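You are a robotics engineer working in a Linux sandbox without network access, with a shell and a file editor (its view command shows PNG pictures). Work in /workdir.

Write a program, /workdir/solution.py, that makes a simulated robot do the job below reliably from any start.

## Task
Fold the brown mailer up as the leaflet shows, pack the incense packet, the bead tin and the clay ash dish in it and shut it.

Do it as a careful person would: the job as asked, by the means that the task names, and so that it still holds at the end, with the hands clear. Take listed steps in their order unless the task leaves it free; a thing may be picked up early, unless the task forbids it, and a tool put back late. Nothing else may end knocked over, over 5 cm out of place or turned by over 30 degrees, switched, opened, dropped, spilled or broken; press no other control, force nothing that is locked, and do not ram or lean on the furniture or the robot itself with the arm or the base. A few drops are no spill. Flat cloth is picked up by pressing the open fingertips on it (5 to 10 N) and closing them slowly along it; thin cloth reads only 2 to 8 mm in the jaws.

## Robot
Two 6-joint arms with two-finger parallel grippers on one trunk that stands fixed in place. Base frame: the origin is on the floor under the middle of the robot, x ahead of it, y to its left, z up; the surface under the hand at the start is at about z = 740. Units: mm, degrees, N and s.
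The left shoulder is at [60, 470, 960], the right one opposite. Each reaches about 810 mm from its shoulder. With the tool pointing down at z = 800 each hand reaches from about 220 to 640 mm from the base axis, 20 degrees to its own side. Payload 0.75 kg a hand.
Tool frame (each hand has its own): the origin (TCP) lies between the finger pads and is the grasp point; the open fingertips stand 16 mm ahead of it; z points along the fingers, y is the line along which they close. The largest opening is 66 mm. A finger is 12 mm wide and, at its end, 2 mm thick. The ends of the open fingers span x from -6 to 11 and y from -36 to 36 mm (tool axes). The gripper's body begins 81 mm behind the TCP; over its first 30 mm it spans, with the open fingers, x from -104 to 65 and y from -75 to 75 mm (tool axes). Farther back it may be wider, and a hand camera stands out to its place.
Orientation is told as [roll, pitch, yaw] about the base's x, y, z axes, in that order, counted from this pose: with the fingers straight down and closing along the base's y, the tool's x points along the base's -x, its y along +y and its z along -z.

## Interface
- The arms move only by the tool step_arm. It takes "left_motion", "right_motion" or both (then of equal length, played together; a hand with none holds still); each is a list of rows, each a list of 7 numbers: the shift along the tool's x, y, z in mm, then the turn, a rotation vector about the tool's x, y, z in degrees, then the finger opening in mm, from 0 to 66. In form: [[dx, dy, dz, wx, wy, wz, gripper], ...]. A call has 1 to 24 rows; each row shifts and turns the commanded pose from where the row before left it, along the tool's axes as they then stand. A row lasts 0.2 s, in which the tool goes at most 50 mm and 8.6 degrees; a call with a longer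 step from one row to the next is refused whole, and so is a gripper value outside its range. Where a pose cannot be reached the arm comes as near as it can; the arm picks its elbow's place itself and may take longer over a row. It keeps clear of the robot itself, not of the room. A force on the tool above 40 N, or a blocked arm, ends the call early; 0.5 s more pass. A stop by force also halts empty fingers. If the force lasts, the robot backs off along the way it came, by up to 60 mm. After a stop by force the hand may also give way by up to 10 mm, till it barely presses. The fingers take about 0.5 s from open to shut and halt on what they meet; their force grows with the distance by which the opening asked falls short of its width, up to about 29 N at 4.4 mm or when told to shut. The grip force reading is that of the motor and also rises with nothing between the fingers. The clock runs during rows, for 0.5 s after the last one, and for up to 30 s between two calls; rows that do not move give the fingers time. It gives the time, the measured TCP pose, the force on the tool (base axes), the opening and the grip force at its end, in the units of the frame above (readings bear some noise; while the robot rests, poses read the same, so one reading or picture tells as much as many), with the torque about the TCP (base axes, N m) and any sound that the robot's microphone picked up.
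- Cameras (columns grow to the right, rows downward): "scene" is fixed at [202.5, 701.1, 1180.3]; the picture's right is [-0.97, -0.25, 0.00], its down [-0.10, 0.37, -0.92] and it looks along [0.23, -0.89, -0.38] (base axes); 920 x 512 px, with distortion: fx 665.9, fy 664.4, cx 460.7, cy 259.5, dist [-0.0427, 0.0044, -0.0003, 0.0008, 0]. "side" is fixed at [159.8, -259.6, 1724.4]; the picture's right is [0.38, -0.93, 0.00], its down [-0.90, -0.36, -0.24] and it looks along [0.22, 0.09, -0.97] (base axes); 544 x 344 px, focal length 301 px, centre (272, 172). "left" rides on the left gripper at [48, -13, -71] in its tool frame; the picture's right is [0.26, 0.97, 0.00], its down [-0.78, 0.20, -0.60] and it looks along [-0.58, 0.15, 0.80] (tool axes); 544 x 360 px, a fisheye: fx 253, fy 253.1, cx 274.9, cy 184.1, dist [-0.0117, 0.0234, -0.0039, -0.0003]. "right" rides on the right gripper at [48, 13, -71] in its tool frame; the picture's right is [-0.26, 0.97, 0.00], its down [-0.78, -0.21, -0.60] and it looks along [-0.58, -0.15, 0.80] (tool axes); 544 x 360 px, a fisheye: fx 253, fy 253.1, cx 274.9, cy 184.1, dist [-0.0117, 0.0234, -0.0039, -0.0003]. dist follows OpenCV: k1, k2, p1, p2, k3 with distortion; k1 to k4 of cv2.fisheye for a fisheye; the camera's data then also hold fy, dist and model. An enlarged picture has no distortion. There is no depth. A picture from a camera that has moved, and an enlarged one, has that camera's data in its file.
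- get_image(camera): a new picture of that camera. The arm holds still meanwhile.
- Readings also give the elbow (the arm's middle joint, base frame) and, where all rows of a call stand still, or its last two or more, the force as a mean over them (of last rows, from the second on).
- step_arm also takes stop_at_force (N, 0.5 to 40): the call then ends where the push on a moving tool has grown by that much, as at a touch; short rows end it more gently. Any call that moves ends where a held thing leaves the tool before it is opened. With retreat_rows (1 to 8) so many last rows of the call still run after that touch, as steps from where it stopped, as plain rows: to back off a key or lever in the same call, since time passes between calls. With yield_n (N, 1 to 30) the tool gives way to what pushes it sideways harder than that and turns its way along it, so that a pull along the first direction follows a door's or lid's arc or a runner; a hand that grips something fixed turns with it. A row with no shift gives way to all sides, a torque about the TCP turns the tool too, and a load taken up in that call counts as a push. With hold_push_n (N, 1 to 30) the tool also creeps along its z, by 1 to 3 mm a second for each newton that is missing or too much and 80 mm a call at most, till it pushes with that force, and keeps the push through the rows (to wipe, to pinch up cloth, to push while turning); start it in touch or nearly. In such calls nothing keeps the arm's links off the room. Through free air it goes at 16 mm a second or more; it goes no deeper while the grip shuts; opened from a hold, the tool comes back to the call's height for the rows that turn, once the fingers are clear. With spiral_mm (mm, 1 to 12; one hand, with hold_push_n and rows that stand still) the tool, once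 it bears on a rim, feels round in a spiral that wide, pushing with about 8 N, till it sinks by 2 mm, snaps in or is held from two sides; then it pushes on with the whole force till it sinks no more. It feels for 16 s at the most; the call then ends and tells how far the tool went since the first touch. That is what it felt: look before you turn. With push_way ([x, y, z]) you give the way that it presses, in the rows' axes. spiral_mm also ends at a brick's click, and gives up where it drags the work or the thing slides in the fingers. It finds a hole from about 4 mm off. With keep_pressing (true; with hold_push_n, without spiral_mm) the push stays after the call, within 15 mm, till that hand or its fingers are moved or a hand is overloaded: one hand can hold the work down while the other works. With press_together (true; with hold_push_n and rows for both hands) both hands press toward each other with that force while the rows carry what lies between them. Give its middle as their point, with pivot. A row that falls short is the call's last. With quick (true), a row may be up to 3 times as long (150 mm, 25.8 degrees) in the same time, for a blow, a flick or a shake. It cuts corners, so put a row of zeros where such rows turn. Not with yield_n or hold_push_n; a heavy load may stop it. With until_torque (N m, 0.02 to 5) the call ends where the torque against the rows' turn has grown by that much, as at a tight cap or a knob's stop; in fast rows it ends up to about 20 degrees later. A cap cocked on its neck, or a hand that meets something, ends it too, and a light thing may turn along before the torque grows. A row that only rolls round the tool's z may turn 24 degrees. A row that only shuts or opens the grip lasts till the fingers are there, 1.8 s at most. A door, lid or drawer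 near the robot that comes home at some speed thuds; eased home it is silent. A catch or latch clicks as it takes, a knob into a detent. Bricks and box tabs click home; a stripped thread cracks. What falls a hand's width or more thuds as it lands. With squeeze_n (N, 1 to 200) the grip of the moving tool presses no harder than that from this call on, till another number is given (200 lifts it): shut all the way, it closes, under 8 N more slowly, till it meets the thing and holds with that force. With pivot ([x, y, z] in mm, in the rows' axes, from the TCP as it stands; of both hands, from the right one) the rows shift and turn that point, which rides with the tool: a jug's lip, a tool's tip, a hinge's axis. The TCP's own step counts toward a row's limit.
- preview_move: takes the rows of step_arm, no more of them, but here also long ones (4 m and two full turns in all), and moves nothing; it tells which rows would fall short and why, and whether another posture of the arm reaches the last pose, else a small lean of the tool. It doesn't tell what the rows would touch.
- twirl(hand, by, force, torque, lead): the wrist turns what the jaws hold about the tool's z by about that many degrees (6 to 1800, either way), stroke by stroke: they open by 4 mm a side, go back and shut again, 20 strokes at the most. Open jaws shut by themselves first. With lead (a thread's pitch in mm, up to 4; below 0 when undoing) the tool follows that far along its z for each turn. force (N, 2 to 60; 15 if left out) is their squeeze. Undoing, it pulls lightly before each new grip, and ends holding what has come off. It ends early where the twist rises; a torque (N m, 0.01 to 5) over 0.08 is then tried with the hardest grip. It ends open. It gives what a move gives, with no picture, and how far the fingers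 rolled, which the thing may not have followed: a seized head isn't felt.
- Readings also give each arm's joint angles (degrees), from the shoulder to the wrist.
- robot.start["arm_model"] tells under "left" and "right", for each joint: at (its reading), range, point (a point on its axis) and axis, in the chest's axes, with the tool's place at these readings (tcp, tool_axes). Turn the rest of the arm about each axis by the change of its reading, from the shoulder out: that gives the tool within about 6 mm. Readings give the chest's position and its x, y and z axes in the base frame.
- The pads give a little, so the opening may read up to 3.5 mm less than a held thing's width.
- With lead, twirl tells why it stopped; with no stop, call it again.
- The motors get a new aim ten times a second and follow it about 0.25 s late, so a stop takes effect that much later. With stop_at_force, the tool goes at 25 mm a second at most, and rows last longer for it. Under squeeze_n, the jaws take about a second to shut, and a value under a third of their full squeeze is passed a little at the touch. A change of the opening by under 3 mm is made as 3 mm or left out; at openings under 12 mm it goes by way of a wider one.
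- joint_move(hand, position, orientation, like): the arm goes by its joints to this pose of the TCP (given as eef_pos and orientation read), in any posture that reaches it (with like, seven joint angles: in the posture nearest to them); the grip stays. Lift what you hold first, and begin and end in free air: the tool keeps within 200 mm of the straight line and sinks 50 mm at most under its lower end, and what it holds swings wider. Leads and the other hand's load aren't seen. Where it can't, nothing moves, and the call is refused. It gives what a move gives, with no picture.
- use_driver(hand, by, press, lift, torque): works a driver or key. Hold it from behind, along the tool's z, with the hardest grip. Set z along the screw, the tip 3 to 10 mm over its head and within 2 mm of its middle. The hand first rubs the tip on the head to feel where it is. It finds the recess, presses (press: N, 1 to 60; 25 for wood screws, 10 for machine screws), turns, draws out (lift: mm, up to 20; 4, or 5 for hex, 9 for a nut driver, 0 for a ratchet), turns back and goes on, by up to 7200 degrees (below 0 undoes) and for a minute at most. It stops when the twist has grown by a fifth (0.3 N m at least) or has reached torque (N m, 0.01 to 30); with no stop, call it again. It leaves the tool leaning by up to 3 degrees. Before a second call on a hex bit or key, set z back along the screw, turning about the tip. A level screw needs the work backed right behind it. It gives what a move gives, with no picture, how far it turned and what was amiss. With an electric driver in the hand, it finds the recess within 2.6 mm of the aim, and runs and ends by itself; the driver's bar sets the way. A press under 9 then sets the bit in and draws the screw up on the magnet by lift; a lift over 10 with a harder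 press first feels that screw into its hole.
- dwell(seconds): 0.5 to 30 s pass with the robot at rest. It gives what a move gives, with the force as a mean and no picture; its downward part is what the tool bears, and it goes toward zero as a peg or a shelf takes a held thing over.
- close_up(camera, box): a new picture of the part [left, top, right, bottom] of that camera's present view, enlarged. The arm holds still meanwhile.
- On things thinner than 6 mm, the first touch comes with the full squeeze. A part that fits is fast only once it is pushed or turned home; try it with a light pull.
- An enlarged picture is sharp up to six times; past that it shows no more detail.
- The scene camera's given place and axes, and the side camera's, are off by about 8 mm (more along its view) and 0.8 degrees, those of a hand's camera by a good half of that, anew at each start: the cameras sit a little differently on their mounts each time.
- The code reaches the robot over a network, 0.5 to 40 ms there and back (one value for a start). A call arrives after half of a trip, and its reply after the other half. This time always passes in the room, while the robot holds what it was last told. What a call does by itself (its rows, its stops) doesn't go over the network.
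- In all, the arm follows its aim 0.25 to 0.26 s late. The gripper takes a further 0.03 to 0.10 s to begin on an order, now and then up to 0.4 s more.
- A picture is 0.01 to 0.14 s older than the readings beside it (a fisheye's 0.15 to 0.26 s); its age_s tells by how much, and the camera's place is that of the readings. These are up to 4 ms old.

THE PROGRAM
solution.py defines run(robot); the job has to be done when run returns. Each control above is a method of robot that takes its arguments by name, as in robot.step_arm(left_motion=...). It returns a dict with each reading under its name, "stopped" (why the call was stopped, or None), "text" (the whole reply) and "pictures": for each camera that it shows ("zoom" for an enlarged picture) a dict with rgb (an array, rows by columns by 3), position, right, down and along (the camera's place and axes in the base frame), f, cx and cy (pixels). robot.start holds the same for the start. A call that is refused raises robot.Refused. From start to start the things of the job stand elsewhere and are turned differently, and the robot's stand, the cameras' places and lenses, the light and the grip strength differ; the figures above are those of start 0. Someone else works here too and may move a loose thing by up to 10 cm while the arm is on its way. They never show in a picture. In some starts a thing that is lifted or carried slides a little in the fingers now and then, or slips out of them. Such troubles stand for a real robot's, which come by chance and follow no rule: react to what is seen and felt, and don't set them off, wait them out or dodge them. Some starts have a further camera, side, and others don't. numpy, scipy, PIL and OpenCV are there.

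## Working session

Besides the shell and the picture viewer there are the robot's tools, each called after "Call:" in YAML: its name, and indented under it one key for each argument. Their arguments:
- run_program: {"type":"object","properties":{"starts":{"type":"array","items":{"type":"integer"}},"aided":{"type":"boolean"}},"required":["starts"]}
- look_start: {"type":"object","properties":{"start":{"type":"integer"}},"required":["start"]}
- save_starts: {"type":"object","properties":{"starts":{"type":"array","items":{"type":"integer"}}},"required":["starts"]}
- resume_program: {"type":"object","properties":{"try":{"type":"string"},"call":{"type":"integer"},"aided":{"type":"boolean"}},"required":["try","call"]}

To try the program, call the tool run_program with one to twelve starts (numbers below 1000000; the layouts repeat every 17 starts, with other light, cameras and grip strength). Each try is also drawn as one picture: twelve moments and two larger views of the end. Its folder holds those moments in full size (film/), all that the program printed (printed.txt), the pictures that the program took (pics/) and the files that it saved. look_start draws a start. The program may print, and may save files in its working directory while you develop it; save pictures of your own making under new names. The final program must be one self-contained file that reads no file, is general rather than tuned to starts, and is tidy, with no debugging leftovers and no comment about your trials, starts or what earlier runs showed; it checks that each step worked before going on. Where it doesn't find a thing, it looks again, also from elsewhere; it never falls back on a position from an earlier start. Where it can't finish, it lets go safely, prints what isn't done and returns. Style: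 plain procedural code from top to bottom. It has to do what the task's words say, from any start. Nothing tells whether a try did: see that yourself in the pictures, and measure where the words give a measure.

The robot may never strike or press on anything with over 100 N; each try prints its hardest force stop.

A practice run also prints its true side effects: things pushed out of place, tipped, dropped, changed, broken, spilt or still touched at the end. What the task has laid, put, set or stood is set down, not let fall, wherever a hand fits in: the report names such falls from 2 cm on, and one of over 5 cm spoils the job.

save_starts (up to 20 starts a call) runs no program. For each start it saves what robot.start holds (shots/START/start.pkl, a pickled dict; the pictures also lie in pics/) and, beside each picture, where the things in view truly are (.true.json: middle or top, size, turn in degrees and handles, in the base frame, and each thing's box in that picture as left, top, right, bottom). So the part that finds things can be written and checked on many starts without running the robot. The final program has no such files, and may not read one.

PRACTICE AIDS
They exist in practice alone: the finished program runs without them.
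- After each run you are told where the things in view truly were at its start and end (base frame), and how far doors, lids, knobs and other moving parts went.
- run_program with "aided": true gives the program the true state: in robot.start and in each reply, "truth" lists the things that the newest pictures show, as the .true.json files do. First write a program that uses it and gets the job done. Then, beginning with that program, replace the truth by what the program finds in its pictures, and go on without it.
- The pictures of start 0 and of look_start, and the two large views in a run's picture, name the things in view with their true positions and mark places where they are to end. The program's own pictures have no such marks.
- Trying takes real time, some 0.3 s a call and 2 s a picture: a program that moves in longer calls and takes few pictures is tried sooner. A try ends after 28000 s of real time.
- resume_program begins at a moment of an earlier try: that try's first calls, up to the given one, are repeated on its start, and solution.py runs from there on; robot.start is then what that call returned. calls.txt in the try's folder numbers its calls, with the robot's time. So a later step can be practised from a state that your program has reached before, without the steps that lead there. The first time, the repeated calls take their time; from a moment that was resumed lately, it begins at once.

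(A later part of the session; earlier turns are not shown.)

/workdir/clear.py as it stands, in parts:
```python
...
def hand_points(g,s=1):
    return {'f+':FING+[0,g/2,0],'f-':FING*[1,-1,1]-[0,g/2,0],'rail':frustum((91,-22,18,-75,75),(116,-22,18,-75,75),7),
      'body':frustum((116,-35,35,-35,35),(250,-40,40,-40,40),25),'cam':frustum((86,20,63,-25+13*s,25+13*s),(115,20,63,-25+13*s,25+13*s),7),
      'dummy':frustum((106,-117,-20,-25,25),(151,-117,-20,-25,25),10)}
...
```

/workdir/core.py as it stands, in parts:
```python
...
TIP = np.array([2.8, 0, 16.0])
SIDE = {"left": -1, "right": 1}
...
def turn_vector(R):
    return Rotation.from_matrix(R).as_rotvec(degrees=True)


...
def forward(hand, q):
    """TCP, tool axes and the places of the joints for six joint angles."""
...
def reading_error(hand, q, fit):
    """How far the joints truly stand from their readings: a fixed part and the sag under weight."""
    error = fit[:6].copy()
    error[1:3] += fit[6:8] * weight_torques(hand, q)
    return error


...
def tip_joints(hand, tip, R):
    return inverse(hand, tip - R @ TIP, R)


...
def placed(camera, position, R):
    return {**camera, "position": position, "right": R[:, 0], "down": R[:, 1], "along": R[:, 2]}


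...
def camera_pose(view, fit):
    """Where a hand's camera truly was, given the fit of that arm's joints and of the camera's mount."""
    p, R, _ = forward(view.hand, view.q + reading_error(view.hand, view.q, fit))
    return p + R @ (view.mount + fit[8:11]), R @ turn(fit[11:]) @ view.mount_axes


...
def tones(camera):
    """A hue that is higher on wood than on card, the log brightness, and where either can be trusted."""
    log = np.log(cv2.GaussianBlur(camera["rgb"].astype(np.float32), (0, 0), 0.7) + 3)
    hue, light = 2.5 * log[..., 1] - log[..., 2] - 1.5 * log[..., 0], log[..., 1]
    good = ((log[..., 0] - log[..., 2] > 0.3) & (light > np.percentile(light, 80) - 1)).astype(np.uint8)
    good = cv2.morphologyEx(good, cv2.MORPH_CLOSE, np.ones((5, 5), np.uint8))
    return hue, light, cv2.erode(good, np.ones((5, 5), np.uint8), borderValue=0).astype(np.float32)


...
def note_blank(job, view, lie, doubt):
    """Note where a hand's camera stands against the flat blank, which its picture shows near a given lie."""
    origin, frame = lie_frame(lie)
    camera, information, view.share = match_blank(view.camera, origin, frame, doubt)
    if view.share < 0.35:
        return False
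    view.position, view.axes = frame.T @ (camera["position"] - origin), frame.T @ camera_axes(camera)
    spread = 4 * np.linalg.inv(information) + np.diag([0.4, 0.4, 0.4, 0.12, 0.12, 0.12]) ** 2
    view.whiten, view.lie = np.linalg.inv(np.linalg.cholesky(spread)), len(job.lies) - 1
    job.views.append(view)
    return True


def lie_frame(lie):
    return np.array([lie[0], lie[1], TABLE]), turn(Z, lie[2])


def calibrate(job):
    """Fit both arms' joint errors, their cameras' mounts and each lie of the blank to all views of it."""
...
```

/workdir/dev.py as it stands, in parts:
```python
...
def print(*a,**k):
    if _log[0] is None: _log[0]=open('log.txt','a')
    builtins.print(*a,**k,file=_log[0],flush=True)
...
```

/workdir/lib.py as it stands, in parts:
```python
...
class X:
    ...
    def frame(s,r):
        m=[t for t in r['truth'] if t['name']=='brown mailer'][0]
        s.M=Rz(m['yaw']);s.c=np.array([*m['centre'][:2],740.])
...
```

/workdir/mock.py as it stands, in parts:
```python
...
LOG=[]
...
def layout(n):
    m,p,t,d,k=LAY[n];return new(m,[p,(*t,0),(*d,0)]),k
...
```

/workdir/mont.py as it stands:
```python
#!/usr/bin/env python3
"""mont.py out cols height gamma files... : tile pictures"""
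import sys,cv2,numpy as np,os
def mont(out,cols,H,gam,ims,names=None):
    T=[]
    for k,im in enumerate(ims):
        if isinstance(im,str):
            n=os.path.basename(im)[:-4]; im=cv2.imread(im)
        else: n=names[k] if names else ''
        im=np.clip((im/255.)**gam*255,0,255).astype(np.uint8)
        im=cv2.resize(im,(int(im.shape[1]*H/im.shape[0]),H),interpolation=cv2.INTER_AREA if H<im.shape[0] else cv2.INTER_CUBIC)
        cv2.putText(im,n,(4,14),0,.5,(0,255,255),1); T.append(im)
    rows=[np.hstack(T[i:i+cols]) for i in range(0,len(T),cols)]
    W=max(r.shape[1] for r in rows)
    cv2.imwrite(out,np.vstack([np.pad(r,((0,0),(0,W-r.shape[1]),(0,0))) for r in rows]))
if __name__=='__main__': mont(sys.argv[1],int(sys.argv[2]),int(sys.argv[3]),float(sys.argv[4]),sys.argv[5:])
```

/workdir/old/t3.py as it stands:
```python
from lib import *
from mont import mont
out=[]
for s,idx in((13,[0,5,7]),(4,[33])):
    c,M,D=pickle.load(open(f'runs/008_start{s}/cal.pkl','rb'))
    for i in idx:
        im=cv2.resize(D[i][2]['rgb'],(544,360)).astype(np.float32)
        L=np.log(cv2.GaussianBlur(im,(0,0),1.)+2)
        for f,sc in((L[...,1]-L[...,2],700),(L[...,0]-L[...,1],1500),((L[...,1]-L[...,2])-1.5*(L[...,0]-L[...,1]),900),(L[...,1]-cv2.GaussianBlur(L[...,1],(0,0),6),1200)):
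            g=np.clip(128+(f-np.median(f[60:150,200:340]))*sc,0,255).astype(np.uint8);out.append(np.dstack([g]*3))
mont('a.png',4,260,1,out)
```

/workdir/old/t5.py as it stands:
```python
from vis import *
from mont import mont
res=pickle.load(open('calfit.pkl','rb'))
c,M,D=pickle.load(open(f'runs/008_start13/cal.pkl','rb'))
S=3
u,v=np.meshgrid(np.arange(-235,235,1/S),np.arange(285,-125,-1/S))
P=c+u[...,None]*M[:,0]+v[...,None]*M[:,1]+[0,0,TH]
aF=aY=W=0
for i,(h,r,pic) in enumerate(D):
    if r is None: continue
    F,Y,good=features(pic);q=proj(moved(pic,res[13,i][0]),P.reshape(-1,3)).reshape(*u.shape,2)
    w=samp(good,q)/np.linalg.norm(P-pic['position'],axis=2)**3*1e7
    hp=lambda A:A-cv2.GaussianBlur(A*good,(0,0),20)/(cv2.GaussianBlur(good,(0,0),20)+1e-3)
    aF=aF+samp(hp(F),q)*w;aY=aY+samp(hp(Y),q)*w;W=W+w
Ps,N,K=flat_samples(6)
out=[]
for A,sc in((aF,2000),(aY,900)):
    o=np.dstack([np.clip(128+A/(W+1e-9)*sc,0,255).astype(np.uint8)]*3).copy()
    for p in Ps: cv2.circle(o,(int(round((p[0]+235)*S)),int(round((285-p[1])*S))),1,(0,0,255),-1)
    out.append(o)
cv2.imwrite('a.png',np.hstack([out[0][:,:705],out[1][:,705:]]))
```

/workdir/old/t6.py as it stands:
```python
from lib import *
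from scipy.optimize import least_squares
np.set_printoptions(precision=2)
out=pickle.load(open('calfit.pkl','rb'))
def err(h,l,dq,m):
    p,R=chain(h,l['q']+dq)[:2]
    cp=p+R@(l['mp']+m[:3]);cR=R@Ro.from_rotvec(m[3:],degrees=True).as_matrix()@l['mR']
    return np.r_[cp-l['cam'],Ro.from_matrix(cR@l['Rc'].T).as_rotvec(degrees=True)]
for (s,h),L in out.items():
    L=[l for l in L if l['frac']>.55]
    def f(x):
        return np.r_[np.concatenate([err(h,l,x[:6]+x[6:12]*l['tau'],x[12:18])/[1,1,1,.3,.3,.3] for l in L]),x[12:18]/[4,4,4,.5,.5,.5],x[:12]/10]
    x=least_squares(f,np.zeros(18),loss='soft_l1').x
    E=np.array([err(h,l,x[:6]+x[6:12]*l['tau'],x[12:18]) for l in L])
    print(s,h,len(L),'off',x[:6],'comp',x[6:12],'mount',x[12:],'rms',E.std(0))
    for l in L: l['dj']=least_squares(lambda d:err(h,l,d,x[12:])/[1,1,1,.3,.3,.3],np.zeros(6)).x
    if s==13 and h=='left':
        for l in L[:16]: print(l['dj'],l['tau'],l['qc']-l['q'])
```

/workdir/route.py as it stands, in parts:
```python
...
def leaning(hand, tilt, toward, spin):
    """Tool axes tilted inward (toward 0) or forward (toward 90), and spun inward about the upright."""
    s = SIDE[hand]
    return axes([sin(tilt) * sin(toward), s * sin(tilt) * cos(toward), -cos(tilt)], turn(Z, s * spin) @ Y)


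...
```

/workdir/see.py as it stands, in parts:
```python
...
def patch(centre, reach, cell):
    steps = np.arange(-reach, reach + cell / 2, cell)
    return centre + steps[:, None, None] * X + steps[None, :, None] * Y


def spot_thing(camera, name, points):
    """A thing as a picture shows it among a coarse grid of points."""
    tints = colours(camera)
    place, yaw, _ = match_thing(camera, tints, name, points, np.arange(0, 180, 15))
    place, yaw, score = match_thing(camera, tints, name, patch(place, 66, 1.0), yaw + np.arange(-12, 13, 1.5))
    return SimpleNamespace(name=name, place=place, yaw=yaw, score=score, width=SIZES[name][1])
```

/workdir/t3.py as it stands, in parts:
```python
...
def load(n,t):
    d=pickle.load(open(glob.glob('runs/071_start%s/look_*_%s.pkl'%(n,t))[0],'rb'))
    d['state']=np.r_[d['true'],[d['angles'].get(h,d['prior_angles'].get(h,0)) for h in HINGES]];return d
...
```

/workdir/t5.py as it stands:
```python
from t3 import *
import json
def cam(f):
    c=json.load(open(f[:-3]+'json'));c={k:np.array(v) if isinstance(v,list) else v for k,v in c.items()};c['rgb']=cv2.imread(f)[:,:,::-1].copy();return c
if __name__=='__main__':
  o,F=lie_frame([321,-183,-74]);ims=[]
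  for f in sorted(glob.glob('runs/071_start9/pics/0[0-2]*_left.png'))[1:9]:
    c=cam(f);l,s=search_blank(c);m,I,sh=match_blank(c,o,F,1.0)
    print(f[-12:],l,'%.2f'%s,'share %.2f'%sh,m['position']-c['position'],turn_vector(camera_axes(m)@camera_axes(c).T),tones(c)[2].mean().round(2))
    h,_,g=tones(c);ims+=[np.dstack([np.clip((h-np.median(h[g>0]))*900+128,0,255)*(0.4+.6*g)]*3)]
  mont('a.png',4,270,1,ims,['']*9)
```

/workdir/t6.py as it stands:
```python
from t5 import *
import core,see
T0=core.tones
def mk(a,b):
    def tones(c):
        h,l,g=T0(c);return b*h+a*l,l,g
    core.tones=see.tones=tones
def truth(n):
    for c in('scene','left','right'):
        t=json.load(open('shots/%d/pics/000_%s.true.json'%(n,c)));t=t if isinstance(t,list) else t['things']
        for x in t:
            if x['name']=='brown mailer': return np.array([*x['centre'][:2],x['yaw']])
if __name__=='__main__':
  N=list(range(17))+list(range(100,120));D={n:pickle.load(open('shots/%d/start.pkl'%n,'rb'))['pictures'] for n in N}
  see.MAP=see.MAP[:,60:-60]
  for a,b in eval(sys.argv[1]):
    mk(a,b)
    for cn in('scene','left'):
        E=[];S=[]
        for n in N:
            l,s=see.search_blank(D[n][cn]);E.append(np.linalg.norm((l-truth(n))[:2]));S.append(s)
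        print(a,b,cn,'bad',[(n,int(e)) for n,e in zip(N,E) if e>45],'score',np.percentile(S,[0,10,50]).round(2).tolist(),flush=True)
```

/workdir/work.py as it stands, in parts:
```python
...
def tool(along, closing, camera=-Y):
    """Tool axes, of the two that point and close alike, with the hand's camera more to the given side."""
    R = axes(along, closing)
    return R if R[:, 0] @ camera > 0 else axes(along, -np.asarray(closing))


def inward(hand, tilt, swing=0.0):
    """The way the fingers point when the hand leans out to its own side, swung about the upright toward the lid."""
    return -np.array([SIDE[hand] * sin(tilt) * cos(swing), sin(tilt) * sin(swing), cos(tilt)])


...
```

```bash
cd /workdir; cat > t7.py <<'EOF'
from t6 import *
for n in sys.argv[1:]:
  for a in (0,.4,.8):
    mk(a,1);_,job=pickle.load(open('runs/071_start%s/mark_cal.pkl'%n,'rb'));V=job.views;job.views=[];sh=[]
    C=[cam(f) for f in sorted(glob.glob('runs/071_start%s/pics/0[0-3]*_[lr]*.png'%n))]
    for v in V:
        p,R,_=forward(v.hand,v.q);c=min(C,key=lambda c:np.linalg.norm(c['position']-p-R@v.mount))
        v.camera=placed(c,*camera_pose(v,job.arm[v.hand].fit));note_blank(job,v,job.lies[-1],.5);sh.append(v.share)
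    m=calibrate(job);r=[np.r_[camera_pose(v,job.arm[v.hand].fit)[0]-job.origin-job.frame@v.position] for v in job.views]
    print(n,a,'share',np.percentile(sh,[0,50]).round(2).tolist(),'lie err',job.lies[-1]-truth(int(n)),'chi %.0f'%(m[31:]@m[31:]),'res',np.median(np.abs(r),0),
      *[job.frame.T@(lambda q:(lambda pr:pr[0]+pr[1]@TIP)(forward(h,q+reading_error(h,q,job.arm[h].fit))))(tip_joints(h,np.array([360,30-100*SIDE[h],760.]),leaning(h,30,0,0)))-job.frame.T@np.array([360,30-100*SIDE[h],760.]) for h in SIDE],flush=True)
EOF
export OMP_NUM_THREADS=1 OPENBLAS_NUM_THREADS=1; (python3 t7.py 0 5 9 > o1.txt &  python3 t7.py 2 12 14 > o2.txt; wait); cat o1.txt o2.txt
```

```text
0 0 share [0.04, 0.66] lie err [ 0.1 -2.4  0. ] chi 51 res [0.5 0.4 0.7] [3.6 5.3 3.1] [ 7.8  3.3 -1.2]
0 0.4 share [0.1, 0.78] lie err [-0.4 -1.2  0. ] chi 50 res [0.5 0.3 0.5] [3.  4.6 3. ] [5.6 2.8 0.1]
0 0.8 share [0.11, 0.77] lie err [-0.4 -1.2  0. ] chi 50 res [0.4 0.4 0.4] [3.  4.6 2.9] [ 5.5  2.8 -0. ]
5 0 share [0.1, 0.58] lie err [ 4.9 -0.7 -0.3] chi 49 res [0.5 0.5 0.2] [-5.3  0.5 -1.4] [-2.1  5.8  1.5]
5 0.4 share [0.1, 0.74] lie err [ 2.9 -3.2 -0.4] chi 24 res [0.4 0.2 0.3] [-3.   3.  -1.5] [-0.3  5.2  1.7]
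5 0.8 share [0.12, 0.74] lie err [ 2.8 -3.3 -0.4] chi 24 res [0.4 0.2 0.4] [-3.   2.9 -1.4] [-0.2  5.   1.4]
9 0 share [0.06, 0.51] lie err [-0.1 -5.5  0.2] chi 15 res [0.6 0.8 0.3] [1.2 8.8 9.3] [ 5.3  1.3 -0.8]
9 0.4 share [0.1, 0.77] lie err [-2.7 -0.9  0.6] chi 15 res [0.6 0.4 0.5] [-1.   2.8  1.3] [-1.1 -2.1  1.3]
9 0.8 share [0.12, 0.77] lie err [-2.6 -0.8  0.6] chi 17 res [0.6 0.4 0.4] [-1.1  2.6  1.2] [-1.2 -1.9  1.4]
2 0 share [0.05, 0.58] lie err [ 1.3 -3.8 -0.1] chi 21 res [0.2 0.5 0.3] [ 0.4 15.1  6.7] [ 0.5 -6.8 -6.4]
2 0.4 share [0.09, 0.74] lie err [ 0.  -3.6 -0.5] chi 39 res [0.4 0.7 0.5] [ 0.6 13.8  6.4] [-0.4 -7.9 -4.6]
2 0.8 share [0.09, 0.74] lie err [-0.  -3.6 -0.5] chi 40 res [0.4 0.7 0.4] [ 0.6 13.8  6.4] [-0.4 -8.  -4.5]
12 0 share [0.08, 0.59] lie err [ 0.9 -0.2  0.1] chi 22 res [0.4 0.4 0.3] [-4.8  3.7  1.8] [-0.6  0.4 -1.5]
12 0.4 share [0.11, 0.73] lie err [ 0.1 -0.   0.4] chi 27 res [0.2 0.3 0.3] [-4.2  3.6  1.7] [-1.3 -1.5 -1.1]
12 0.8 share [0.12, 0.75] lie err [ 0.  -0.   0.4] chi 27 res [0.2 0.3 0.4] [-4.3  3.5  1.7] [-1.3 -1.6 -1.2]
14 0 share [0.05, 0.53] lie err [ 1.3 -0.8 -0. ] chi 23 res [0.5 0.4 0.2] [ 1.1 -0.5 -1.6] [ 2.7 -3.2 -3.8]
14 0.4 share [0.09, 0.75] lie err [-0.  -2.6  0. ] chi 15 res [0.3 0.3 0.2] [ 3.2 -0.3 -1.2] [ 3.8 -4.2 -3. ]
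14 0.8 share [0.11, 0.75] lie err [-0.1 -2.6 -0. ] chi 16 res [0.3 0.3 0.3] [ 3.1 -0.4 -1.2] [ 3.8 -4.3 -3.1]
```

```bash
cd /workdir; python3 - <<'EOF'
import re
s=open('core.py').read()
s=s.replace('''"""A hue that is higher on wood than on card, the log brightness, and where either can be trusted."""''','''"""A tone that is higher on wood than on card, the log brightness, and where either can be trusted."""''')
s=s.replace("hue, light = 2.5 * log[..., 1] - log[..., 2] - 1.5 * log[..., 0], log[..., 1]","hue, light = 3.1 * log[..., 1] - log[..., 2] - 1.5 * log[..., 0], log[..., 1]")
s=s.replace("if view.share < 0.35:","if view.share < 0.45:")
open('core.py','w').write(s)
EOF
cat > t8.py <<'EOF'
from mock import *
import collections,io,contextlib
res={}
L=[(360,15),(360,30),(360,45),(360,60),(375,30),(375,45)]
for x,y in L:
    job,k=layout(3);job.lies=[np.array([x,y,-90.])];job.origin,job.frame=lie_frame(job.lies[0])
    with contextlib.redirect_stdout(io.StringIO()):
      for f in (raise_walls,fold_ears,roll_sides,pack_things,fold_wings,shut): f(job)
    for st,h,q,g in LOG:
        r=res.setdefault((st,h[0]),{}).setdefault((x,y),[-99,999]);r[0]=max(r[0],q[1]);r[1]=min(r[1],hand_points(h,[q],g)[0][:,0].min())
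print(L)
for k,v in res.items():
    if max(a[0] for a in v.values())>60 or min(a[1] for a in v.values())<180: print((k[0].split('/',1)[1]+' '+k[1]).ljust(42),'  '.join('%3.0f/%3.0f'%tuple(v.get(l,(0,0))) for l in L))
EOF
python3 t8.py
```

```text
[(360, 15), (360, 30), (360, 45), (360, 60), (375, 30), (375, 45)]
loosen_walls/pry r                          53/253   55/254   58/254   61/253   57/255   60/256
loosen_walls/pry l                          65/190   62/190   60/190   58/186   64/205   62/205
look/view_from l                            16/178   15/178   14/178   13/178   16/193   15/193
square_wall/approach l                      36/158   35/158   33/158   31/158   36/173   34/173
square_wall/move l                          37/178   35/178   33/178   32/178   36/193   35/193
leave/move l                                22/178   20/178   18/178   16/178   21/193   19/193
handle/put_in r                             56/191   59/191   63/191   69/191   61/206   66/206
look/park l                                 20/169   18/169   16/169   19/169   21/184   19/184
handle/pick l                               49/259   49/261   57/271   60/269   53/268   56/249
handle/put_in l                             50/169   48/169   51/169   55/169   49/184   50/184
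```

```bash
cd /workdir; cat > t9.py <<'EOF'
from t3 import *
def trace(d):
    f=open(d+'/trace.pkl','rb');T=[]
    while 1:
        try:T.append(pickle.load(f))
        except EOFError: return T
if __name__=='__main__':
  for n in (12,5):
    d='runs/071_start%d'%n;T=trace(d);_,job=pickle.load(open(d+'/mark_drag.pkl','rb'))
    def tip(h,q): p,R,_=forward(h,q+reading_error(h,q,job.arm[h].fit));return p+R@TIP
    for k,t in enumerate(T[:85]):
        if tip('right',t['right'][1])[2]<765 and tip('left',t['left'][1])[2]<765: print(k,*[x for h in SIDE for x in (h[0],tip(h,t[h][0]),tip(h,t[h][1]),np.array(t[h][2]))])
    print(job.lies)
EOF
python3 t9.py; grep -n SHORT runs/071_start9/log.txt | head -3 | cut -c1-250
```

```text
44 l [375.  -16.7 732.1] [374.4 -22.7 743.5] [-1.7  3.8  7. ] r [ 342.7 -270.2  749.3] [ 347.5 -270.9  752.9] [-0.1  0.9  1.2]
45 l [375.  -16.7 732.1] [374.4 -22.7 743.5] [-3.3  3.1  6.8] r [ 339.1 -269.1  746. ] [ 347.3 -269.7  750.5] [ 1.  -0.7  2. ]
46 l [375.  -16.7 732.1] [374.4 -22.7 743.5] [-2.7  4.1  8.1] r [ 335.  -268.5  744.2] [ 342.6 -268.6  748.5] [0.9 0.4 0.7]
47 l [375.  -16.7 732.1] [374.4 -22.7 743.5] [-3.3  2.7  7.3] r [ 334.3 -268.2  744. ] [ 341.3 -268.1  747.7] [0.3 0.3 1.1]
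48 l [375.  -16.7 732.1] [374.5 -22.7 743.4] [-2.1  1.3  6.7] r [ 339.4 -271.   738.4] [ 340.2 -269.5  742.8] [-4.2 -2.9  9.7]
49 l [357.5 168.5 739.4] [357.2 156.6 743.2] [ 1.5 -4.   3.2] r [348.8 -89.  739.1] [357.9 -97.  743.2] [-1.6 -5.3  8.3]
50 l [360.2 158.2 755.7] [356.4 157.9 750. ] [ 0.8 -1.  -2.3] r [348.8 -89.  739.1] [358.  -96.5 743.2] [-2.8 -5.7  7.2]
64 l [346.3 160.5 720.8] [359.5 145.  746.2] [-1.6  4.5 26.9] r [ 355.2 -191.8  749.2] [ 361.6 -191.2  753.9] [-0.2  0.1  0.1]
65 l [346.3 160.5 720.8] [359.5 145.  746.2] [-1.7  4.3 27.2] r [ 350.  -192.5  744.7] [ 356.5 -192.5  748.9] [0.6 0.4 1.4]
66 l [346.3 160.5 720.8] [359.5 145.  746.3] [-2.6  4.2 26.5] r [ 348.2 -192.1  743.5] [ 355.  -192.5  747.8] [0.8 0.9 0.9]
67 l [346.3 160.5 720.8] [359.5 145.  746.3] [-1.4  4.2 26.3] r [ 347.4 -191.3  743.3] [ 353.3 -191.1  746.4] [0.7 1.1 0.8]
68 l [346.3 160.5 720.8] [359.6 144.9 746.2] [-0.8  1.3 24.8] r [ 337.6 -208.8  720. ] [ 353.5 -192.8  740.9] [ 0.9  1.4 22.8]
69 l [346.3 160.5 720.8] [359.6 144.9 746.2] [-1.1  3.7 25.9] r [ 339.5 -199.6  722.4] [ 353.3 -190.1  741. ] [-0.4 -1.5 19.1]
70 l [346.3 160.5 720.8] [359.7 144.9 746.2] [-1.6  3.5 25.4] r [ 342.7 -183.7  738.7] [ 353.8 -183.3  760.9] [-4.9 -6.1 27.8]
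71 l [346.3 160.5 720.8] [359.6 144.9 746.2] [-2.3  5.5 28.6] r [ 355.1 -184.9  772.2] [ 354.9 -186.5  764.2] [ 1.2  2.1 -1.1]
74 l [346.3 160.5 720.8] [359.5 144.9 746.3] [-1.7  3.  26.1] r [459.3 -70.9 754.1] [462.8 -75.7 753.3] [-2.6 -2.7  2.2]
75 l [346.3 160.5 720.8] [359.5 144.9 746.3] [-1.5  2.7 26. ] r [457.  -67.5 751.5] [462.6 -70.4 753.2] [-1.  -0.5  1.2]
76 l [346.3 160.5 720.8] [359.5 144.9 746.3] [-1.8  2.9 25.6] r [455.7 -67.8 748.2] [460.9 -70.9 749.8] [-1.  -1.8  1. ]
77 l [346.3 160.5 720.8] [359.6 144.8 746.3] [ 0.2  0.8 23.2] r [440.  -83.3 711.9] [459.3 -71.9 742.9] [ 4.5  3.2 17.8]
78 l [357.7 147.2 758. ] [359.3 143.9 754.2] [ 2.4 -1.  -3.1] r [440.  -83.3 711.9] [459.1 -71.9 743. ] [ 3.3  2.1 18.4]
81 l [370.6 203.2 748.5] [373.6 197.6 751.9] [0.  0.5 0.6] r [440.  -83.3 711.9] [459.1 -72.  743. ] [ 3.7  1.6 19. ]
82 l [367.6 205.6 745.3] [372.3 199.8 749.7] [ 1.3 -0.1  2. ] r [440.  -83.3 711.9] [459.1 -72.  743. ] [ 0.3  0.7 18.7]
83 l [365.  206.7 743.4] [370.1 200.8 748.1] [ 0.7 -0.8  1.1] r [440.  -83.3 711.9] [459.1 -72.  743. ] [ 0.7  0.3 17.5]
84 l [357.  217.9 720.6] [368.2 200.9 740.9] [-2.2  0.4 20.9] r [440.  -83.3 711.9] [459.2 -72.  742.9] [ 1.3  0.9 18.3]
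[array([ 357.7, -145.2,  -96.9]), array([362.2,   4.4, -92.2])]
43 l [455.3  21.9 731.8] [455.1  12.2 743.2] [-0.3 -1.   9.3] r [ 296.8 -178.6  747.8] [ 296.7 -176.6  751. ] [-2.  -1.3  1.1]
44 l [455.3  21.9 731.8] [455.1  12.2 743.2] [-0.2 -1.5  9.4] r [ 297.  -179.9  745.7] [ 297.5 -176.1  750.3] [-0.3  0.7  1.4]
45 l [455.3  21.9 731.8] [455.1  12.2 743.2] [-0.5 -0.2  8.6] r [ 296.5 -182.2  743.8] [ 297.7 -177.9  748.8] [-1.2 -0.1  1.2]
46 l [455.3  21.9 731.8] [455.1  12.2 743.2] [-0.2 -0.2  9.3] r [ 296.2 -182.5  743.1] [ 297.  -178.8  748. ] [ 0.1 -0.5  0.4]
47 l [455.3  21.9 731.8] [455.1  12.2 743.2] [-0.3 -1.3  9. ] r [ 294.6 -178.8  736.6] [ 296.9 -178.3  742.5] [-1.4 -3.   6.7]
48 l [365.3 166.6 739.5] [368.6 158.2 743.4] [ 2.1 -3.5  3.3] r [369.2 -92.4 738.2] [371.5 -94.7 743.4] [-3.7 -4.5  6.9]
49 l [372.4 159.  756.7] [368.1 159.9 749.2] [ 0.8 -0.4 -0.9] r [369.2 -92.4 738.2] [371.7 -94.3 743.3] [-3.1 -4.   6.4]
78 l [368.5 178.6 720.5] [380.5 164.8 746.7] [-3.   1.7 25.3] r [ 353.5 -170.4  748.6] [ 354.7 -166.1  755.2] [-0.6  1.3  1.7]
79 l [368.5 178.6 720.5] [380.5 164.8 746.7] [-2.9  2.3 25.6] r [ 352.3 -173.8  743.1] [ 354.2 -169.5  749.7] [0.  1.1 1.2]
80 l [368.5 178.6 720.5] [380.5 164.8 746.6] [-2.8  2.9 25.1] r [ 351.5 -174.6  741.2] [ 353.  -171.5  746.4] [-1.4 -0.1  0.9]
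81 l [368.5 178.6 720.5] [380.5 164.8 746.6] [-2.3  1.2 25.8] r [ 351.1 -174.2  741.2] [ 352.8 -171.4  746.2] [-0.8  0.2  0.8]
82 l [368.5 178.6 720.5] [380.6 164.8 746.6] [-1.7  0.8 23.5] r [ 342.  -183.1  719.2] [ 352.4 -170.6  740.6] [-2.1 -2.1 22.2]
83 l [368.5 178.6 720.5] [380.7 164.8 746.6] [-1.7  2.6 24.8] r [ 338.9 -178.5  719.2] [ 352.7 -168.7  741. ] [-1.8 -3.5 23.7]
84 l [368.5 178.6 720.5] [380.7 164.8 746.5] [-2.5  2.3 26. ] r [ 345.  -163.5  735.9] [ 353.4 -161.4  760.9] [-4.3 -6.4 27.1]
[array([ 376.6,  -82.2, -129.5]), array([374.8,  25. , -96.3])]
10:   [124] SHORT ["left hand out of reach, approached as far as the arm can: row 3 (row 3: the arm would meet the robot's body; short by 5.0 mm and 1.0 degrees)"]
11:   [125] SHORT ["left hand out of reach, approached as far as the arm can: row 1 (row 1: the arm would meet the robot's body; short by 36.0 mm and 5.0 degrees)"]
12:   [126] SHORT ["left hand out of reach, approached as far as the arm can: row 1 (row 1: the arm would meet the robot's body; short by 37.0 mm and 7.0 degrees)"]
```

```bash
cd /workdir; cat > t10.py <<'EOF'
from t9 import *
d='runs/071_start9';T=trace(d);_,job=pickle.load(open(d+'/mark_drag.pkl','rb'))
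def tip(h,q): p,R,_=forward(h,q+reading_error(h,q,job.arm[h].fit));return job.frame.T@(p+R@TIP-job.origin)
for k in range(82,102):
    t=T[k];A=hand_points('left',[t['left'][1]],66)[0];B=hand_points('right',[t['right'][1]],0)[0]
    print(k,tip('left',t['left'][0]),tip('left',t['left'][1]),t['left'][1],'minx',A[A[:,0].argmin()],'gap %.0f'%cKDTree(A).query(B)[0].min())
EOF
python3 t10.py; grep -n SHORT runs/071_start9/log.txt | cut -c1-200 | head -12
```

```text
82 [-195.3   -0.1   53.7] [-196.1   -2.2   55.6] [ 41.5  22.1 111.4   2.   44.6  38.9] minx [283.  173.8 909.2] gap 201
83 [-198.4    1.     7.3] [-193.9    4.7   14. ] [ 41.3  28.1 111.7   2.   37.   39. ] minx [287.7 172.  866.9] gap 196
84 [-200.5   -2.5    2.6] [-195.7    1.7    8.9] [ 41.4  28.8 111.8   2.   37.1  38.8] minx [285.7 173.1 862.1] gap 198
85 [-201.4   -4.2    1.4] [-196.8   -0.4    7. ] [ 41.7  29.  111.9   1.3  37.2  39.2] minx [283.6 173.4 860. ] gap 199
86 [-201.5   -4.4    0.9] [-197.2   -0.7    6.4] [ 41.7  29.1 111.9   1.3  37.3  39.2] minx [283.5 173.5 859.5] gap 199
87 [-215.8  -15.9  -20.9] [-196.3   -0.3    2.9] [ 41.6  29.4 112.3   1.7  35.8  38.8] minx [282.9 174.  855.8] gap 199
88 [-206.7  -13.6  -18.6] [-193.2   -0.4    2.6] [ 42.   29.8 111.7   1.6  36.3  39.3] minx [283.1 170.5 855.6] gap 196
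89 [-190.6   -8.1   -1.3] [-185.7   -0.7   23.2] [ 55.   47.3  81.5 -22.4  82.3  63.1] minx [282.   96.9 827.1] gap 112
90 [-192.6    4.1   30.9] [-188.3    1.3   26.3] [ 55.   47.1  81.6 -23.3  82.9  63.2] minx [283.   98.8 828.3] gap 112
91 [-173.4    3.3   63.7] [-176.7    1.9   55.9] [ 55.6  45.4  78.2 -22.7  88.   62.2] minx [284.  125.9 888.1] gap 119
92 [-40.  -90.8  61.5] [-40.3 -87.8  58.6] [ 66.2  32.   92.8  -4.4  53.6 157.5] minx [175.5  34.  906.4] gap 128
93 [-41.3 -91.2   6.9] [-36.6 -90.2  13.9] [ 66.6  37.2  93.8  -4.6  46.9 157.6] minx [172.2  32.8 861.9] gap 128
94 [-44.  -91.2   2.2] [-38.6 -89.9   9.8] [ 66.2  37.7  93.8  -4.   46.8 157.5] minx [173.9  33.4 858.5] gap 128
95 [-45.5 -91.6   0.2] [-39.2 -90.4   8.4] [ 66.3  37.8  93.8  -4.1  46.8 157.7] minx [173.4  33.7 857.1] gap 129
96 [-46.2 -91.4  -0.5] [-39.6 -90.5   7.1] [ 66.3  38.   93.8  -4.1  46.8 158.1] minx [173.7  33.1 856. ] gap 128
97 [-40.1 -89.2   4.2] [-40.1 -89.2   4.2] [ 66.   38.1  94.3  -3.6  45.6 157.3] minx [175.   35.3 853.4] gap 129
98 [-39.9 -86.5   4.2] [-39.9 -86.5   4.2] [ 65.7  38.1  94.3  -3.9  45.2 157.3] minx [177.2  35.4 853.1] gap 127
99 [-39.8 -86.9   4.2] [-39.8 -86.9   4.2] [ 65.8  38.1  94.3  -3.9  45.3 157.3] minx [176.7  35.3 853. ] gap 127
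100 [-39.4 -80.1  34.1] [-39.5 -77.9  30.1] [ 48.8  61.9  56.3  33.4  97.3 132.5] minx [243.5  45.8 788.1] gap 59
101 [-39.6 -57.8  64.1] [-41.5 -66.1  52.6] [ 47.9  62.5  50.9  33.2 103.3 134.8] minx [255.8  46.9 810.9] gap 59
10:   [124] SHORT ["left hand out of reach, approached as far as the arm can: row 3 (row 3: the arm would meet the robot's body; short by 5.0 mm and 1.0 degrees)"]
11:   [125] SHORT ["left hand out of reach, approached as far as the arm can: row 1 (row 1: the arm would meet the robot's body; short by 36.0 mm and 5.0 degrees)"]
12:   [126] SHORT ["left hand out of reach, approached as far as the arm can: row 1 (row 1: the arm would meet the robot's body; short by 37.0 mm and 7.0 degrees)"]
```

```bash
cd /workdir; cat > t10.py <<'EOF'
from t9 import *
for n in (0,5,14):
  d='runs/071_start%d'%n;T=trace(d);_,job=pickle.load(open(d+'/mark_drag.pkl','rb'));job.origin,job.frame=lie_frame(load(n,'lifted')['true'])
  def tip(h,q): p,R,_=forward(h,q+reading_error(h,q,job.arm[h].fit));return job.frame.T@(p+R@TIP-job.origin)
  ks=[k for k in range(100,min(175,len(T))) if tip('left',T[k]['left'][1])[0]<-120 and 40<tip('left',T[k]['left'][1])[1]<130 and tip('left',T[k]['left'][1])[2]<70]
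  print(n,ks,load(n,'lifted')['angles']['back'])
  for k in range(ks[-1]-1,ks[-1]+6) if n==9 else range(ks[-5],ks[-1]+6):
    t=T[k];print(k,tip('left',t['left'][0]),tip('left',t['left'][1]),job.frame.T@t['left'][2],'r',tip('right',t['right'][1]),job.frame.T@t['right'][2])
EOF
python3 t10.py
```

```text
0 [138, 146, 150, 151, 152, 153] 52.3
146 [-145.    86.9   68. ] [-143.2   82.1   59.6] [ 0.1 -0.2 -2. ] r [143.8  -7.3   6.4] [ 2.6 -0.5 27.4]
147 [-54.5 -81.  211.2] [-56.2 -82.9 202.6] [ 1.3  0.7 -1.4] r [143.8  -7.3   6.4] [ 2.6 -1.4 27.4]
148 [-138.9  -39.   179.8] [-137.9  -39.6  178.2] [ 2.3  2.2 -0.3] r [143.8  -7.3   6.4] [ 2.7 -0.7 27.5]
149 [-142.7   76.3   75.5] [-139.1   71.9   78. ] [-0.7 -2.5  2.3] r [143.8  -7.3   6.3] [ 3.1 -1.5 28.6]
150 [-141.5   71.1   57.3] [-136.9   68.1   59.9] [-0.2 -1.9  1.6] r [143.8  -7.3   6.4] [ 1.9 -1.6 28. ]
151 [-144.1   75.4   55.8] [-139.    71.8   58.6] [-0.9 -0.9  1.8] r [143.8  -7.3   6.4] [ 2.7 -0.7 26.8]
152 [-145.6   77.3   54.8] [-140.1   73.3   58.9] [-1.  -2.6  1.9] r [143.8  -7.3   6.4] [ 2.5 -1.5 27.7]
153 [-146.1   77.5   53.6] [-140.6   74.5   57.7] [ 1.  -2.4  1.5] r [143.8  -7.3   6.3] [ 3.1 -0.8 27.4]
154 [-66.7  73.8  54.2] [-66.   72.3  57.6] [-1.7 -2.1  1.6] r [143.8  -7.3   6.3] [ 1.6 -1.  27.2]
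155 [-101.9   -0.6   31.9] [-102.8    8.4   37.9] [-1.6 -0.2  2.7] r [142.9  -7.6   6.6] [-0.3  0.3 25.6]
156 [-110.7  -20.1    2.4] [-114.2   -5.9   10.5] [-3.4  1.9  3.4] r [141.5  -9.    6.5] [-0.4 -1.6 26.5]
157 [-76.   46.4  67.5] [-80.1  51.6  62.2] [-3.9  2.5 -1.9] r [141.9  -8.7   6.4] [ 2.2 -1.5 29.2]
158 [-169.7   57.6   86.5] [-164.8   57.4   82. ] [ 1.   1.7 -1.7] r [141.8  -8.7   6.4] [ 1.7 -1.1 27.1]
5 [137, 145, 149, 150, 151, 152, 170, 171, 172, 173] 52.6
152 [-147.2   78.3   55.9] [-141.2   73.9   57.4] [-0.4 -2.1  1.5] r [140.6  -7.6   5.7] [ 0.  -0.2 23.1]
153 [-66.4  74.8  56.9] [-66.3  72.4  58.4] [-0.9 -2.3  1. ] r [140.6  -7.6   5.7] [-0.4  0.3 22.1]
154 [-101.7   -0.1   34. ] [-103.     6.    40.8] [-2.5 -0.8  4.5] r [140.5  -7.7   5.8] [-0.9 -0.1 22.1]
155 [-108.4  -18.1    3. ] [-104.4    0.5   30.3] [-3.7  0.4 20.3] r [140.6  -7.6   5.7] [-1.6  1.9 20.6]
156 [-75.5  46.8  70. ] [-76.3  46.4  62.2] [ 0.8  3.6 -2.1] r [140.6  -7.8   5.7] [ 0.1 -0.2 23.4]
157 [-170.    57.6   88.8] [-167.3   55.9   79.7] [ 0.9  3.2 -1.4] r [140.6  -7.8   5.7] [-0.  -0.9 22.3]
158 [-60.3 -76.7 198.9] [-59.6 -74.4 204.6] [-0.5 -0.9  1.4] r [140.6  -7.8   5.7] [-0.3  0.2 23.2]
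159 [-140.2  -32.5  182.4] [-139.   -32.8  179.7] [ 2.3  2.4 -0.6] r [140.6  -7.8   5.7] [ 0.3 -0.2 23.3]
160 [-190.7  -62.6   30.2] [-183.9  -60.8   35.5] [-0.2  0.4  1. ] r [140.6  -7.8   5.7] [ 0.9 -0.  23.9]
161 [-139.5  -58.4   15.2] [-138.7  -58.1   17.8] [-1.5 -1.2  1.9] r [140.6  -7.8   5.7] [ 0.5  0.1 23.2]
162 [-138.1  -58.6   13. ] [-137.4  -58.1   16. ] [-1.9 -0.7  2.1] r [140.6  -7.8   5.7] [ 0.2  0.4 23. ]
163 [-137.5  -58.8   11.8] [-136.9  -57.5   15.2] [-1.3 -1.3  1.6] r [140.6  -7.8   5.7] [-0.4 -0.8 22.8]
164 [-137.1  -59.1   11.4] [-136.2  -57.8   14.8] [-1.3 -1.2  1.5] r [140.6  -7.8   5.7] [ 0.4 -0.5 23.1]
165 [-129.1  -17.3   14.8] [-125.4  -22.3   16.2] [-1.7 -3.8  1.2] r [140.6  -7.7   5.7] [ 0.4  0.3 23.6]
166 [-58.  -32.6  22.6] [-59.7 -29.6  17.9] [ 1.5  3.2 -1.7] r [140.6  -7.8   5.7] [ 0.  -0.5 22.9]
167 [-56.2 -33.7  23.2] [-57.6 -30.8  17.9] [ 0.1  3.1 -3. ] r [140.6  -7.8   5.7] [ 0.3  0.4 23.1]
168 [-73.3 -17.6  16.4] [-70.2 -20.3  18.8] [-1.2 -2.2  2.5] r [140.6  -7.8   5.7] [ 1.5 -0.6 23. ]
169 [-154.2  -20.3   49.9] [-151.1  -21.3   46.8] [ 0.4  1.7 -1.2] r [140.6  -7.8   5.7] [ 1.1  1.  23.3]
170 [-195.    61.4   33.7] [-190.3   59.2   34.7] [-0.6 -2.7  0.7] r [140.6  -7.8   5.7] [ 0.1  0.7 23.3]
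171 [-145.7   58.4   16.4] [-145.4   57.9   17.2] [-1.1 -2.5  1.2] r [140.6  -7.8   5.7] [-0.7 -0.3 23. ]
172 [-142.4   58.8   14.6] [-141.6   58.7   15.6] [-1.5 -3.   1.2] r [140.6  -7.8   5.7] [-0.8 -0.6 22.7]
173 [-141.6   59.6   14. ] [-140.9   59.9   15.1] [-2.4 -2.1  1.3] r [140.6  -7.8   5.7] [-0.8 -1.3 23.7]
174 [-127.9   16.7   22.7] [-131.8   19.1   16.6] [-0.5  4.  -2.1] r [140.6  -7.8   5.7] [ 0.1 -1.1 23.7]
175 [-57.9  29.   15.8] [-58.5  29.9  19.4] [-4.5 -2.9  2.8] r [140.7  -7.8   5.7] [ 0.3 -0.6 23.2]
176 [-55.6  27.5  16.4] [-58.3  30.5  19.7] [-3.3 -2.8  2.2] r [140.7  -7.8   5.7] [ 0.2  0.2 22.7]
177 [-74.4  20.   24.3] [-70.2  17.   18.1] [ 1.4  1.4 -3.1] r [140.7  -7.8   5.7] [ 1.2 -0.2 23.7]
178 [-154.7   17.9   50.4] [-150.7   18.    45.8] [ 1.3  0.6 -2.2] r [140.7  -7.8   5.7] [ 0.6 -0.6 24. ]
14 [141, 149, 153, 154, 155, 173, 174] 52.4
153 [-141.9   68.    57.2] [-136.4   67.4   61.2] [ 0.8 -2.5  1. ] r [144.2  -3.9   5.7] [ 0.3 -1.1 24.7]
154 [-145.    72.3   54.3] [-138.6   72.    57.7] [-0.2 -1.4  1.5] r [144.2  -3.9   5.7] [ 1.6 -0.5 25.4]
155 [-146.8   74.2   53.1] [-140.2   73.8   56.4] [ 0.4 -1.8  0.7] r [144.2  -3.9   5.7] [ 1.5 -0.3 24.6]
156 [-67.7  71.9  54.3] [-65.9  73.6  56.9] [-0.7 -3.2  1.5] r [144.2  -3.9   5.7] [ 2.1 -0.7 23.6]
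157 [-102.    -2.9   32.3] [-102.5    7.2   39.6] [-2.1 -0.9  4.9] r [143.9  -4.1   5.8] [ 0.2  0.4 23.4]
158 [-109.   -20.2    3.9] [-104.3    1.1   29. ] [-3.1  1.4 19.2] r [143.8  -4.1   5.8] [-1.2  0.9 22.5]
159 [-76.2  44.6  67.3] [-75.6  46.1  61.3] [-0.1  3.1 -2.7] r [143.8  -4.1   5.7] [ 1.7 -1.1 22.9]
160 [-169.8   55.2   86.8] [-165.4   57.2   81. ] [ 0.6  3.8 -2.1] r [143.8  -4.1   5.7] [ 2.2 -0.8 24.3]
161 [-62.3 -79.4 194.7] [-63.5 -76.3 198.8] [-0.1 -1.3  0.7] r [143.8  -4.1   5.7] [ 1.   0.2 24.6]
162 [-140.8  -35.2  178.9] [-138.6  -34.2  177.6] [2.  2.3 1.1] r [143.8  -4.1   5.7] [ 1.6  0.  24.4]
163 [-191.6  -71.3   29.1] [-185.4  -65.8   35. ] [0.1 0.2 1.2] r [143.8  -4.2   5.7] [ 1.5  0.1 24.4]
164 [-140.7  -66.    13.6] [-139.4  -63.1   17.7] [-1.3 -1.1  1.5] r [143.8  -4.2   5.7] [ 0.4 -0.2 24. ]
165 [-138.7  -65.8   11.4] [-137.6  -62.6   16.1] [-0.3 -0.7  2.3] r [143.8  -4.2   5.7] [ 1.1  0.1 25. ]
166 [-137.8  -66.1   10.1] [-137.1  -63.3   13.3] [-0.8 -1.2  2. ] r [143.8  -4.2   5.7] [ 0.8 -0.6 24. ]
167 [-137.5  -65.2   10.4] [-136.8  -62.9   13.5] [-0.9 -0.8  0.7] r [143.8  -4.2   5.7] [ 1.9 -0.4 23.9]
168 [-130.3  -23.9   13.5] [-127.8  -25.1   15.9] [-1.1 -2.3  1.3] r [143.8  -4.1   5.7] [ 0.8 -0.8 24.1]
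169 [-59.4 -38.5  20.6] [-60.9 -33.9  17.7] [ 0.4  1.8 -1.9] r [143.8  -4.2   5.7] [ 1.4 -1.1 24. ]
170 [-57.7 -39.4  21.2] [-60.4 -34.8  17.9] [ 1.   2.5 -1.8] r [143.8  -4.2   5.7] [ 1.7 -0.5 24.8]
171 [-74.3 -23.9  15. ] [-71.6 -23.   18.5] [-0.5 -2.3  1.8] r [143.8  -4.2   5.7] [ 1.8 -0.7 23.8]
172 [-154.3  -28.2   48.5] [-150.7  -26.    46.8] [ 0.9  1.7 -2.1] r [143.7  -4.2   5.7] [ 1.4 -0.4 23.2]
173 [-195.6   52.7   33. ] [-190.8   52.1   36. ] [-0.3 -2.9  1.5] r [143.7  -4.2   5.7] [ 0.5 -0.2 24.6]
174 [-147.5   51.7   14.6] [-147.4   51.9   17.5] [-0.1 -2.6  1.1] r [143.7  -4.2   5.7] [ 0.5 -0.5 23.2]
175 [-144.1   53.    12.6] [-143.4   53.9   15.7] [-0.9 -2.3 -0.2] r [143.7  -4.2   5.7] [ 0.4  0.2 23.2]
176 [-143.4   53.9   12.2] [-142.9   55.3   14.7] [-0.9 -3.2  1.1] r [143.7  -4.2   5.7] [ 0.7 -0.3 24.3]
177 [-143.    54.1   11.9] [-141.5   55.6   14.6] [-0.6 -2.3  1.5] r [143.7  -4.2   5.7] [ 1.5 -0.9 23.4]
178 [-129.7   10.5   20.7] [-132.2   14.9   16.6] [-1.6  2.  -1.3] r [143.7  -4.2   5.7] [ 0.7 -0.  24.3]
179 [-61.2  24.   13.1] [-62.4  26.   16.5] [-3.8 -2.7  2.8] r [143.7  -4.2   5.7] [ 1.2 -0.1 24.1]
```

```bash
cd /workdir; cat > t10.py <<'EOF'
from t9 import *
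from work import *
np.set_printoptions(precision=2)
for n in (0,5,14,2,9,12):
  d='runs/071_start%d'%n;T=trace(d);_,job=pickle.load(open(d+'/mark_drag.pkl','rb'))
  def tip(h,q): p,R,_=forward(h,q+reading_error(h,q,job.arm[h].fit));return job.frame.T@(p+R@TIP-job.origin),job.frame.T@R
  for h in SIDE:
    A=tool(inward(h,40),Y,SIDE[h]*X);ks=[k for k,t in enumerate(T) if abs(abs(tip(h,t[h][1])[0][0])-142)<12 and t[h][2][2]>15 and k>50]
    if not ks: continue
    for run in np.split(ks,np.flatnonzero(np.diff(ks)>3)+1):
      q=np.mean([T[k][h][3] for k in run[:8]],0);F=np.mean([T[k][h][2] for k in run[:8]],0);p,R=tip(h,T[run[1] if len(run)>1 else run[0]][h][1])
      print(n,h,run[0],len(run),'tip',p,'rot',turn_vector(R@A.T),'F',job.frame.T@F,'tq',job.frame.T@q)
EOF
python3 t10.py
```

```text
0 left 77 16 tip [-141.17   -8.04    7.32] rot [ 0.07 -0.08 -0.11] F [-3.14 -2.77 26.99] tq [ 0.21 -0.07  0.3 ]
0 left 185 1 tip [-144.12  -45.48    6.86] rot [ 0.2  -0.29  6.7 ] F [-8.1  -5.31 33.4 ] tq [ 0.2  -0.06  0.27]
0 right 127 59 tip [143.31  -6.23   6.5 ] rot [ 0.17 -0.14 -0.45] F [ 3.58 -1.62 28.69] tq [-0.91  0.02  0.16]
5 left 76 17 tip [-139.6    -9.79    6.72] rot [-0.17 -0.3  -0.4 ] F [-1.78 -2.65 25.06] tq [-0.25  0.02  0.07]
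5 left 183 32 tip [-137.29  -14.71    6.15] rot [-0.25 -0.37  0.62] F [-4.37 -5.25 28.8 ] tq [-0.22  0.01  0.17]
5 right 125 59 tip [143.63  -6.65   5.56] rot [ 0.43 -0.33 -0.11] F [ 1.67 -1.22 23.93] tq [-0.24  0.09 -0.16]
14 left 81 16 tip [-139.31   -8.15    6.52] rot [-0.09 -0.07 -0.22] F [-1.99 -2.89 24.75] tq [-0.34 -0.08  0.11]
14 left 187 32 tip [-143.44  -10.94    6.29] rot [-0.1   0.13 -0.42] F [-4.74 -4.21 29.81] tq [-0.49 -0.03 -0.17]
14 right 130 58 tip [143.6   -5.96   5.62] rot [ 0.35 -0.37 -0.18] F [ 2.71 -1.5  26.06] tq [-0.4  -0.    0.01]
2 left 61 16 tip [-139.47   -6.22    7.01] rot [ 0.23 -0.38 -0.12] F [-1.23 -0.9  26.71] tq [-0.8  -0.02 -0.03]
2 left 164 32 tip [-142.48   -6.92    7.05] rot [-0.01 -0.01 -0.99] F [-0.38 -0.28 25.4 ] tq [-0.56 -0.07  0.01]
2 right 108 57 tip [142.26  -9.62   6.11] rot [-0.02 -0.25  0.28] F [ 2.62 -1.57 25.52] tq [-0.59  0.05  0.08]
9 left 63 17 tip [-138.6    -7.83    8.25] rot [ 0.25 -0.56 -0.46] F [-3.68 -2.98 28.  ] tq [ 0.4  -0.07  0.16]
9 left 169 31 tip [-140.86    0.71    8.26] rot [ 0.55 -0.27 -2.04] F [-4.56 -3.76 30.4 ] tq [-0.18 -0.07  0.12]
9 right 114 56 tip [143.48  -6.46   5.5 ] rot [ 0.35 -0.7  -0.26] F [ 1.29 -1.07 23.35] tq [-0.32  0.07 -0.09]
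12 left 62 16 tip [-140.5    -8.03    6.16] rot [ 0.28 -0.31 -0.39] F [-4.04 -1.97 26.34] tq [-0.27 -0.03 -0.17]
12 left 169 31 tip [-145.42   -0.98    6.  ] rot [ 0.28  0.45 -0.28] F [-3.43 -1.91 28.29] tq [-0.33 -0.08 -0.02]
12 right 111 59 tip [143.83  -7.07   6.49] rot [ 0.16 -0.21 -0.4 ] F [ 2.98 -0.62 27.31] tq [-0.83  0.05  0.18]
```

```bash
cd /workdir; cat > t10.py <<'EOF'
from t3 import *
ims=[]
for n in (5,14):
  for t in ('packet','tin','dish'):
    d=load(n,t);o,F=lie_frame(d['true'])
    for kind,h,c,q in d['cams']:
        if kind!='view0': continue
        if t=='dish': ims.append(c['rgb'][:,:,::-1])
        r=[]
        for name in SIZES:
            s=spot_thing(c,name,patch(o+CARD*Z,110,CELL));T=d['T'].get(name)
            r+=['%.2f'%s.score,F.T@(s.place-o),T and (s.place-T['centre'])[:2]]
        print(n,t,h,*r)
mont('a.png',4,330,1,ims,['']*9)
EOF
python3 t10.py
```

```text
5 packet left 0.79 [-49.3  -0.4   2.9] [ 2.8 -1. ] 0.00 [ 17.7 -14.1   2.9] [-146.2 -289. ] 0.00 [ 194.3 -155.6    2.9] [-297.2  207. ]
5 packet right 0.80 [-49.3  -0.4   2.9] [ 2.8 -1. ] 0.00 [27.8  3.1  2.9] [-130.2 -301. ] 0.00 [ 194.3 -155.6    2.9] [-297.2  207. ]
5 tin left 0.81 [-51.2  -0.6   2.9] [ 2.8 -0. ] 0.91 [49.7 23.6  2.9] [ 1.8 -2. ] 0.00 [ 194.3 -155.6    2.9] [-297.2  208. ]
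5 tin right 0.79 [-51.4   0.4   2.9] [ 3.8 -0. ] 0.93 [47.6 24.4  2.9] [ 2.8 -0. ] 0.00 [ 194.3 -155.6    2.9] [-297.2  208. ]
5 dish left 0.83 [-50.2  -0.5   2.9] [ 2.8 -1. ] 0.91 [49.7 23.6  2.9] [ 1.8 -2. ] 0.84 [  6.8 -16.3   2.9] [ 3.8 -1. ]
5 dish right 0.80 [-50.2  -0.5   2.9] [ 2.8 -1. ] 0.93 [48.7 23.5  2.9] [ 1.8 -1. ] 0.78 [  5.8 -16.5   2.9] [ 3.8 -0. ]
14 packet left 0.60 [22.2 -2.3  2.9] [14.1 -1. ] 0.00 [98.6 -3.2  2.9] [ -82.9 -374. ] 0.00 [ 189.3 -161.6    2.9] [-279.9  126. ]
14 packet right 0.61 [ 23.3 -16.2   2.9] [ 0.1 -1. ] 0.18 [14.8 -9.9  2.9] [ -82.9 -290. ] 0.00 [ 189.3 -161.6    2.9] [-279.9  126. ]
14 tin left 0.40 [34.8 -6.7  2.9] [ 12.1 -16. ] 0.68 [-59.1  -1.7   2.9] [-3.9 -1. ] 0.00 [ 192.1 -158.3    2.9] [-285.9  107. ]
14 tin right 0.52 [18.2 -1.3  2.9] [19.1 -0. ] 0.65 [-57.3   0.5   2.9] [-1.9 -3. ] 0.00 [ 192.1 -158.3    2.9] [-285.9  107. ]
14 dish left 0.24 [-59.9   6.3   2.9] [32.1 88. ] 0.75 [-59.1  -1.7   2.9] [-3.9 -1. ] 0.94 [18.8 -7.2  2.9] [  9.1 -10. ]
14 dish right 0.32 [ 30.7 -16.1   2.9] [ 1.1 -0. ] 0.64 [-58.4   1.4   2.9] [-0.9 -2. ] 0.93 [ 4.8 -7.6  2.9] [10.1  4. ]
```

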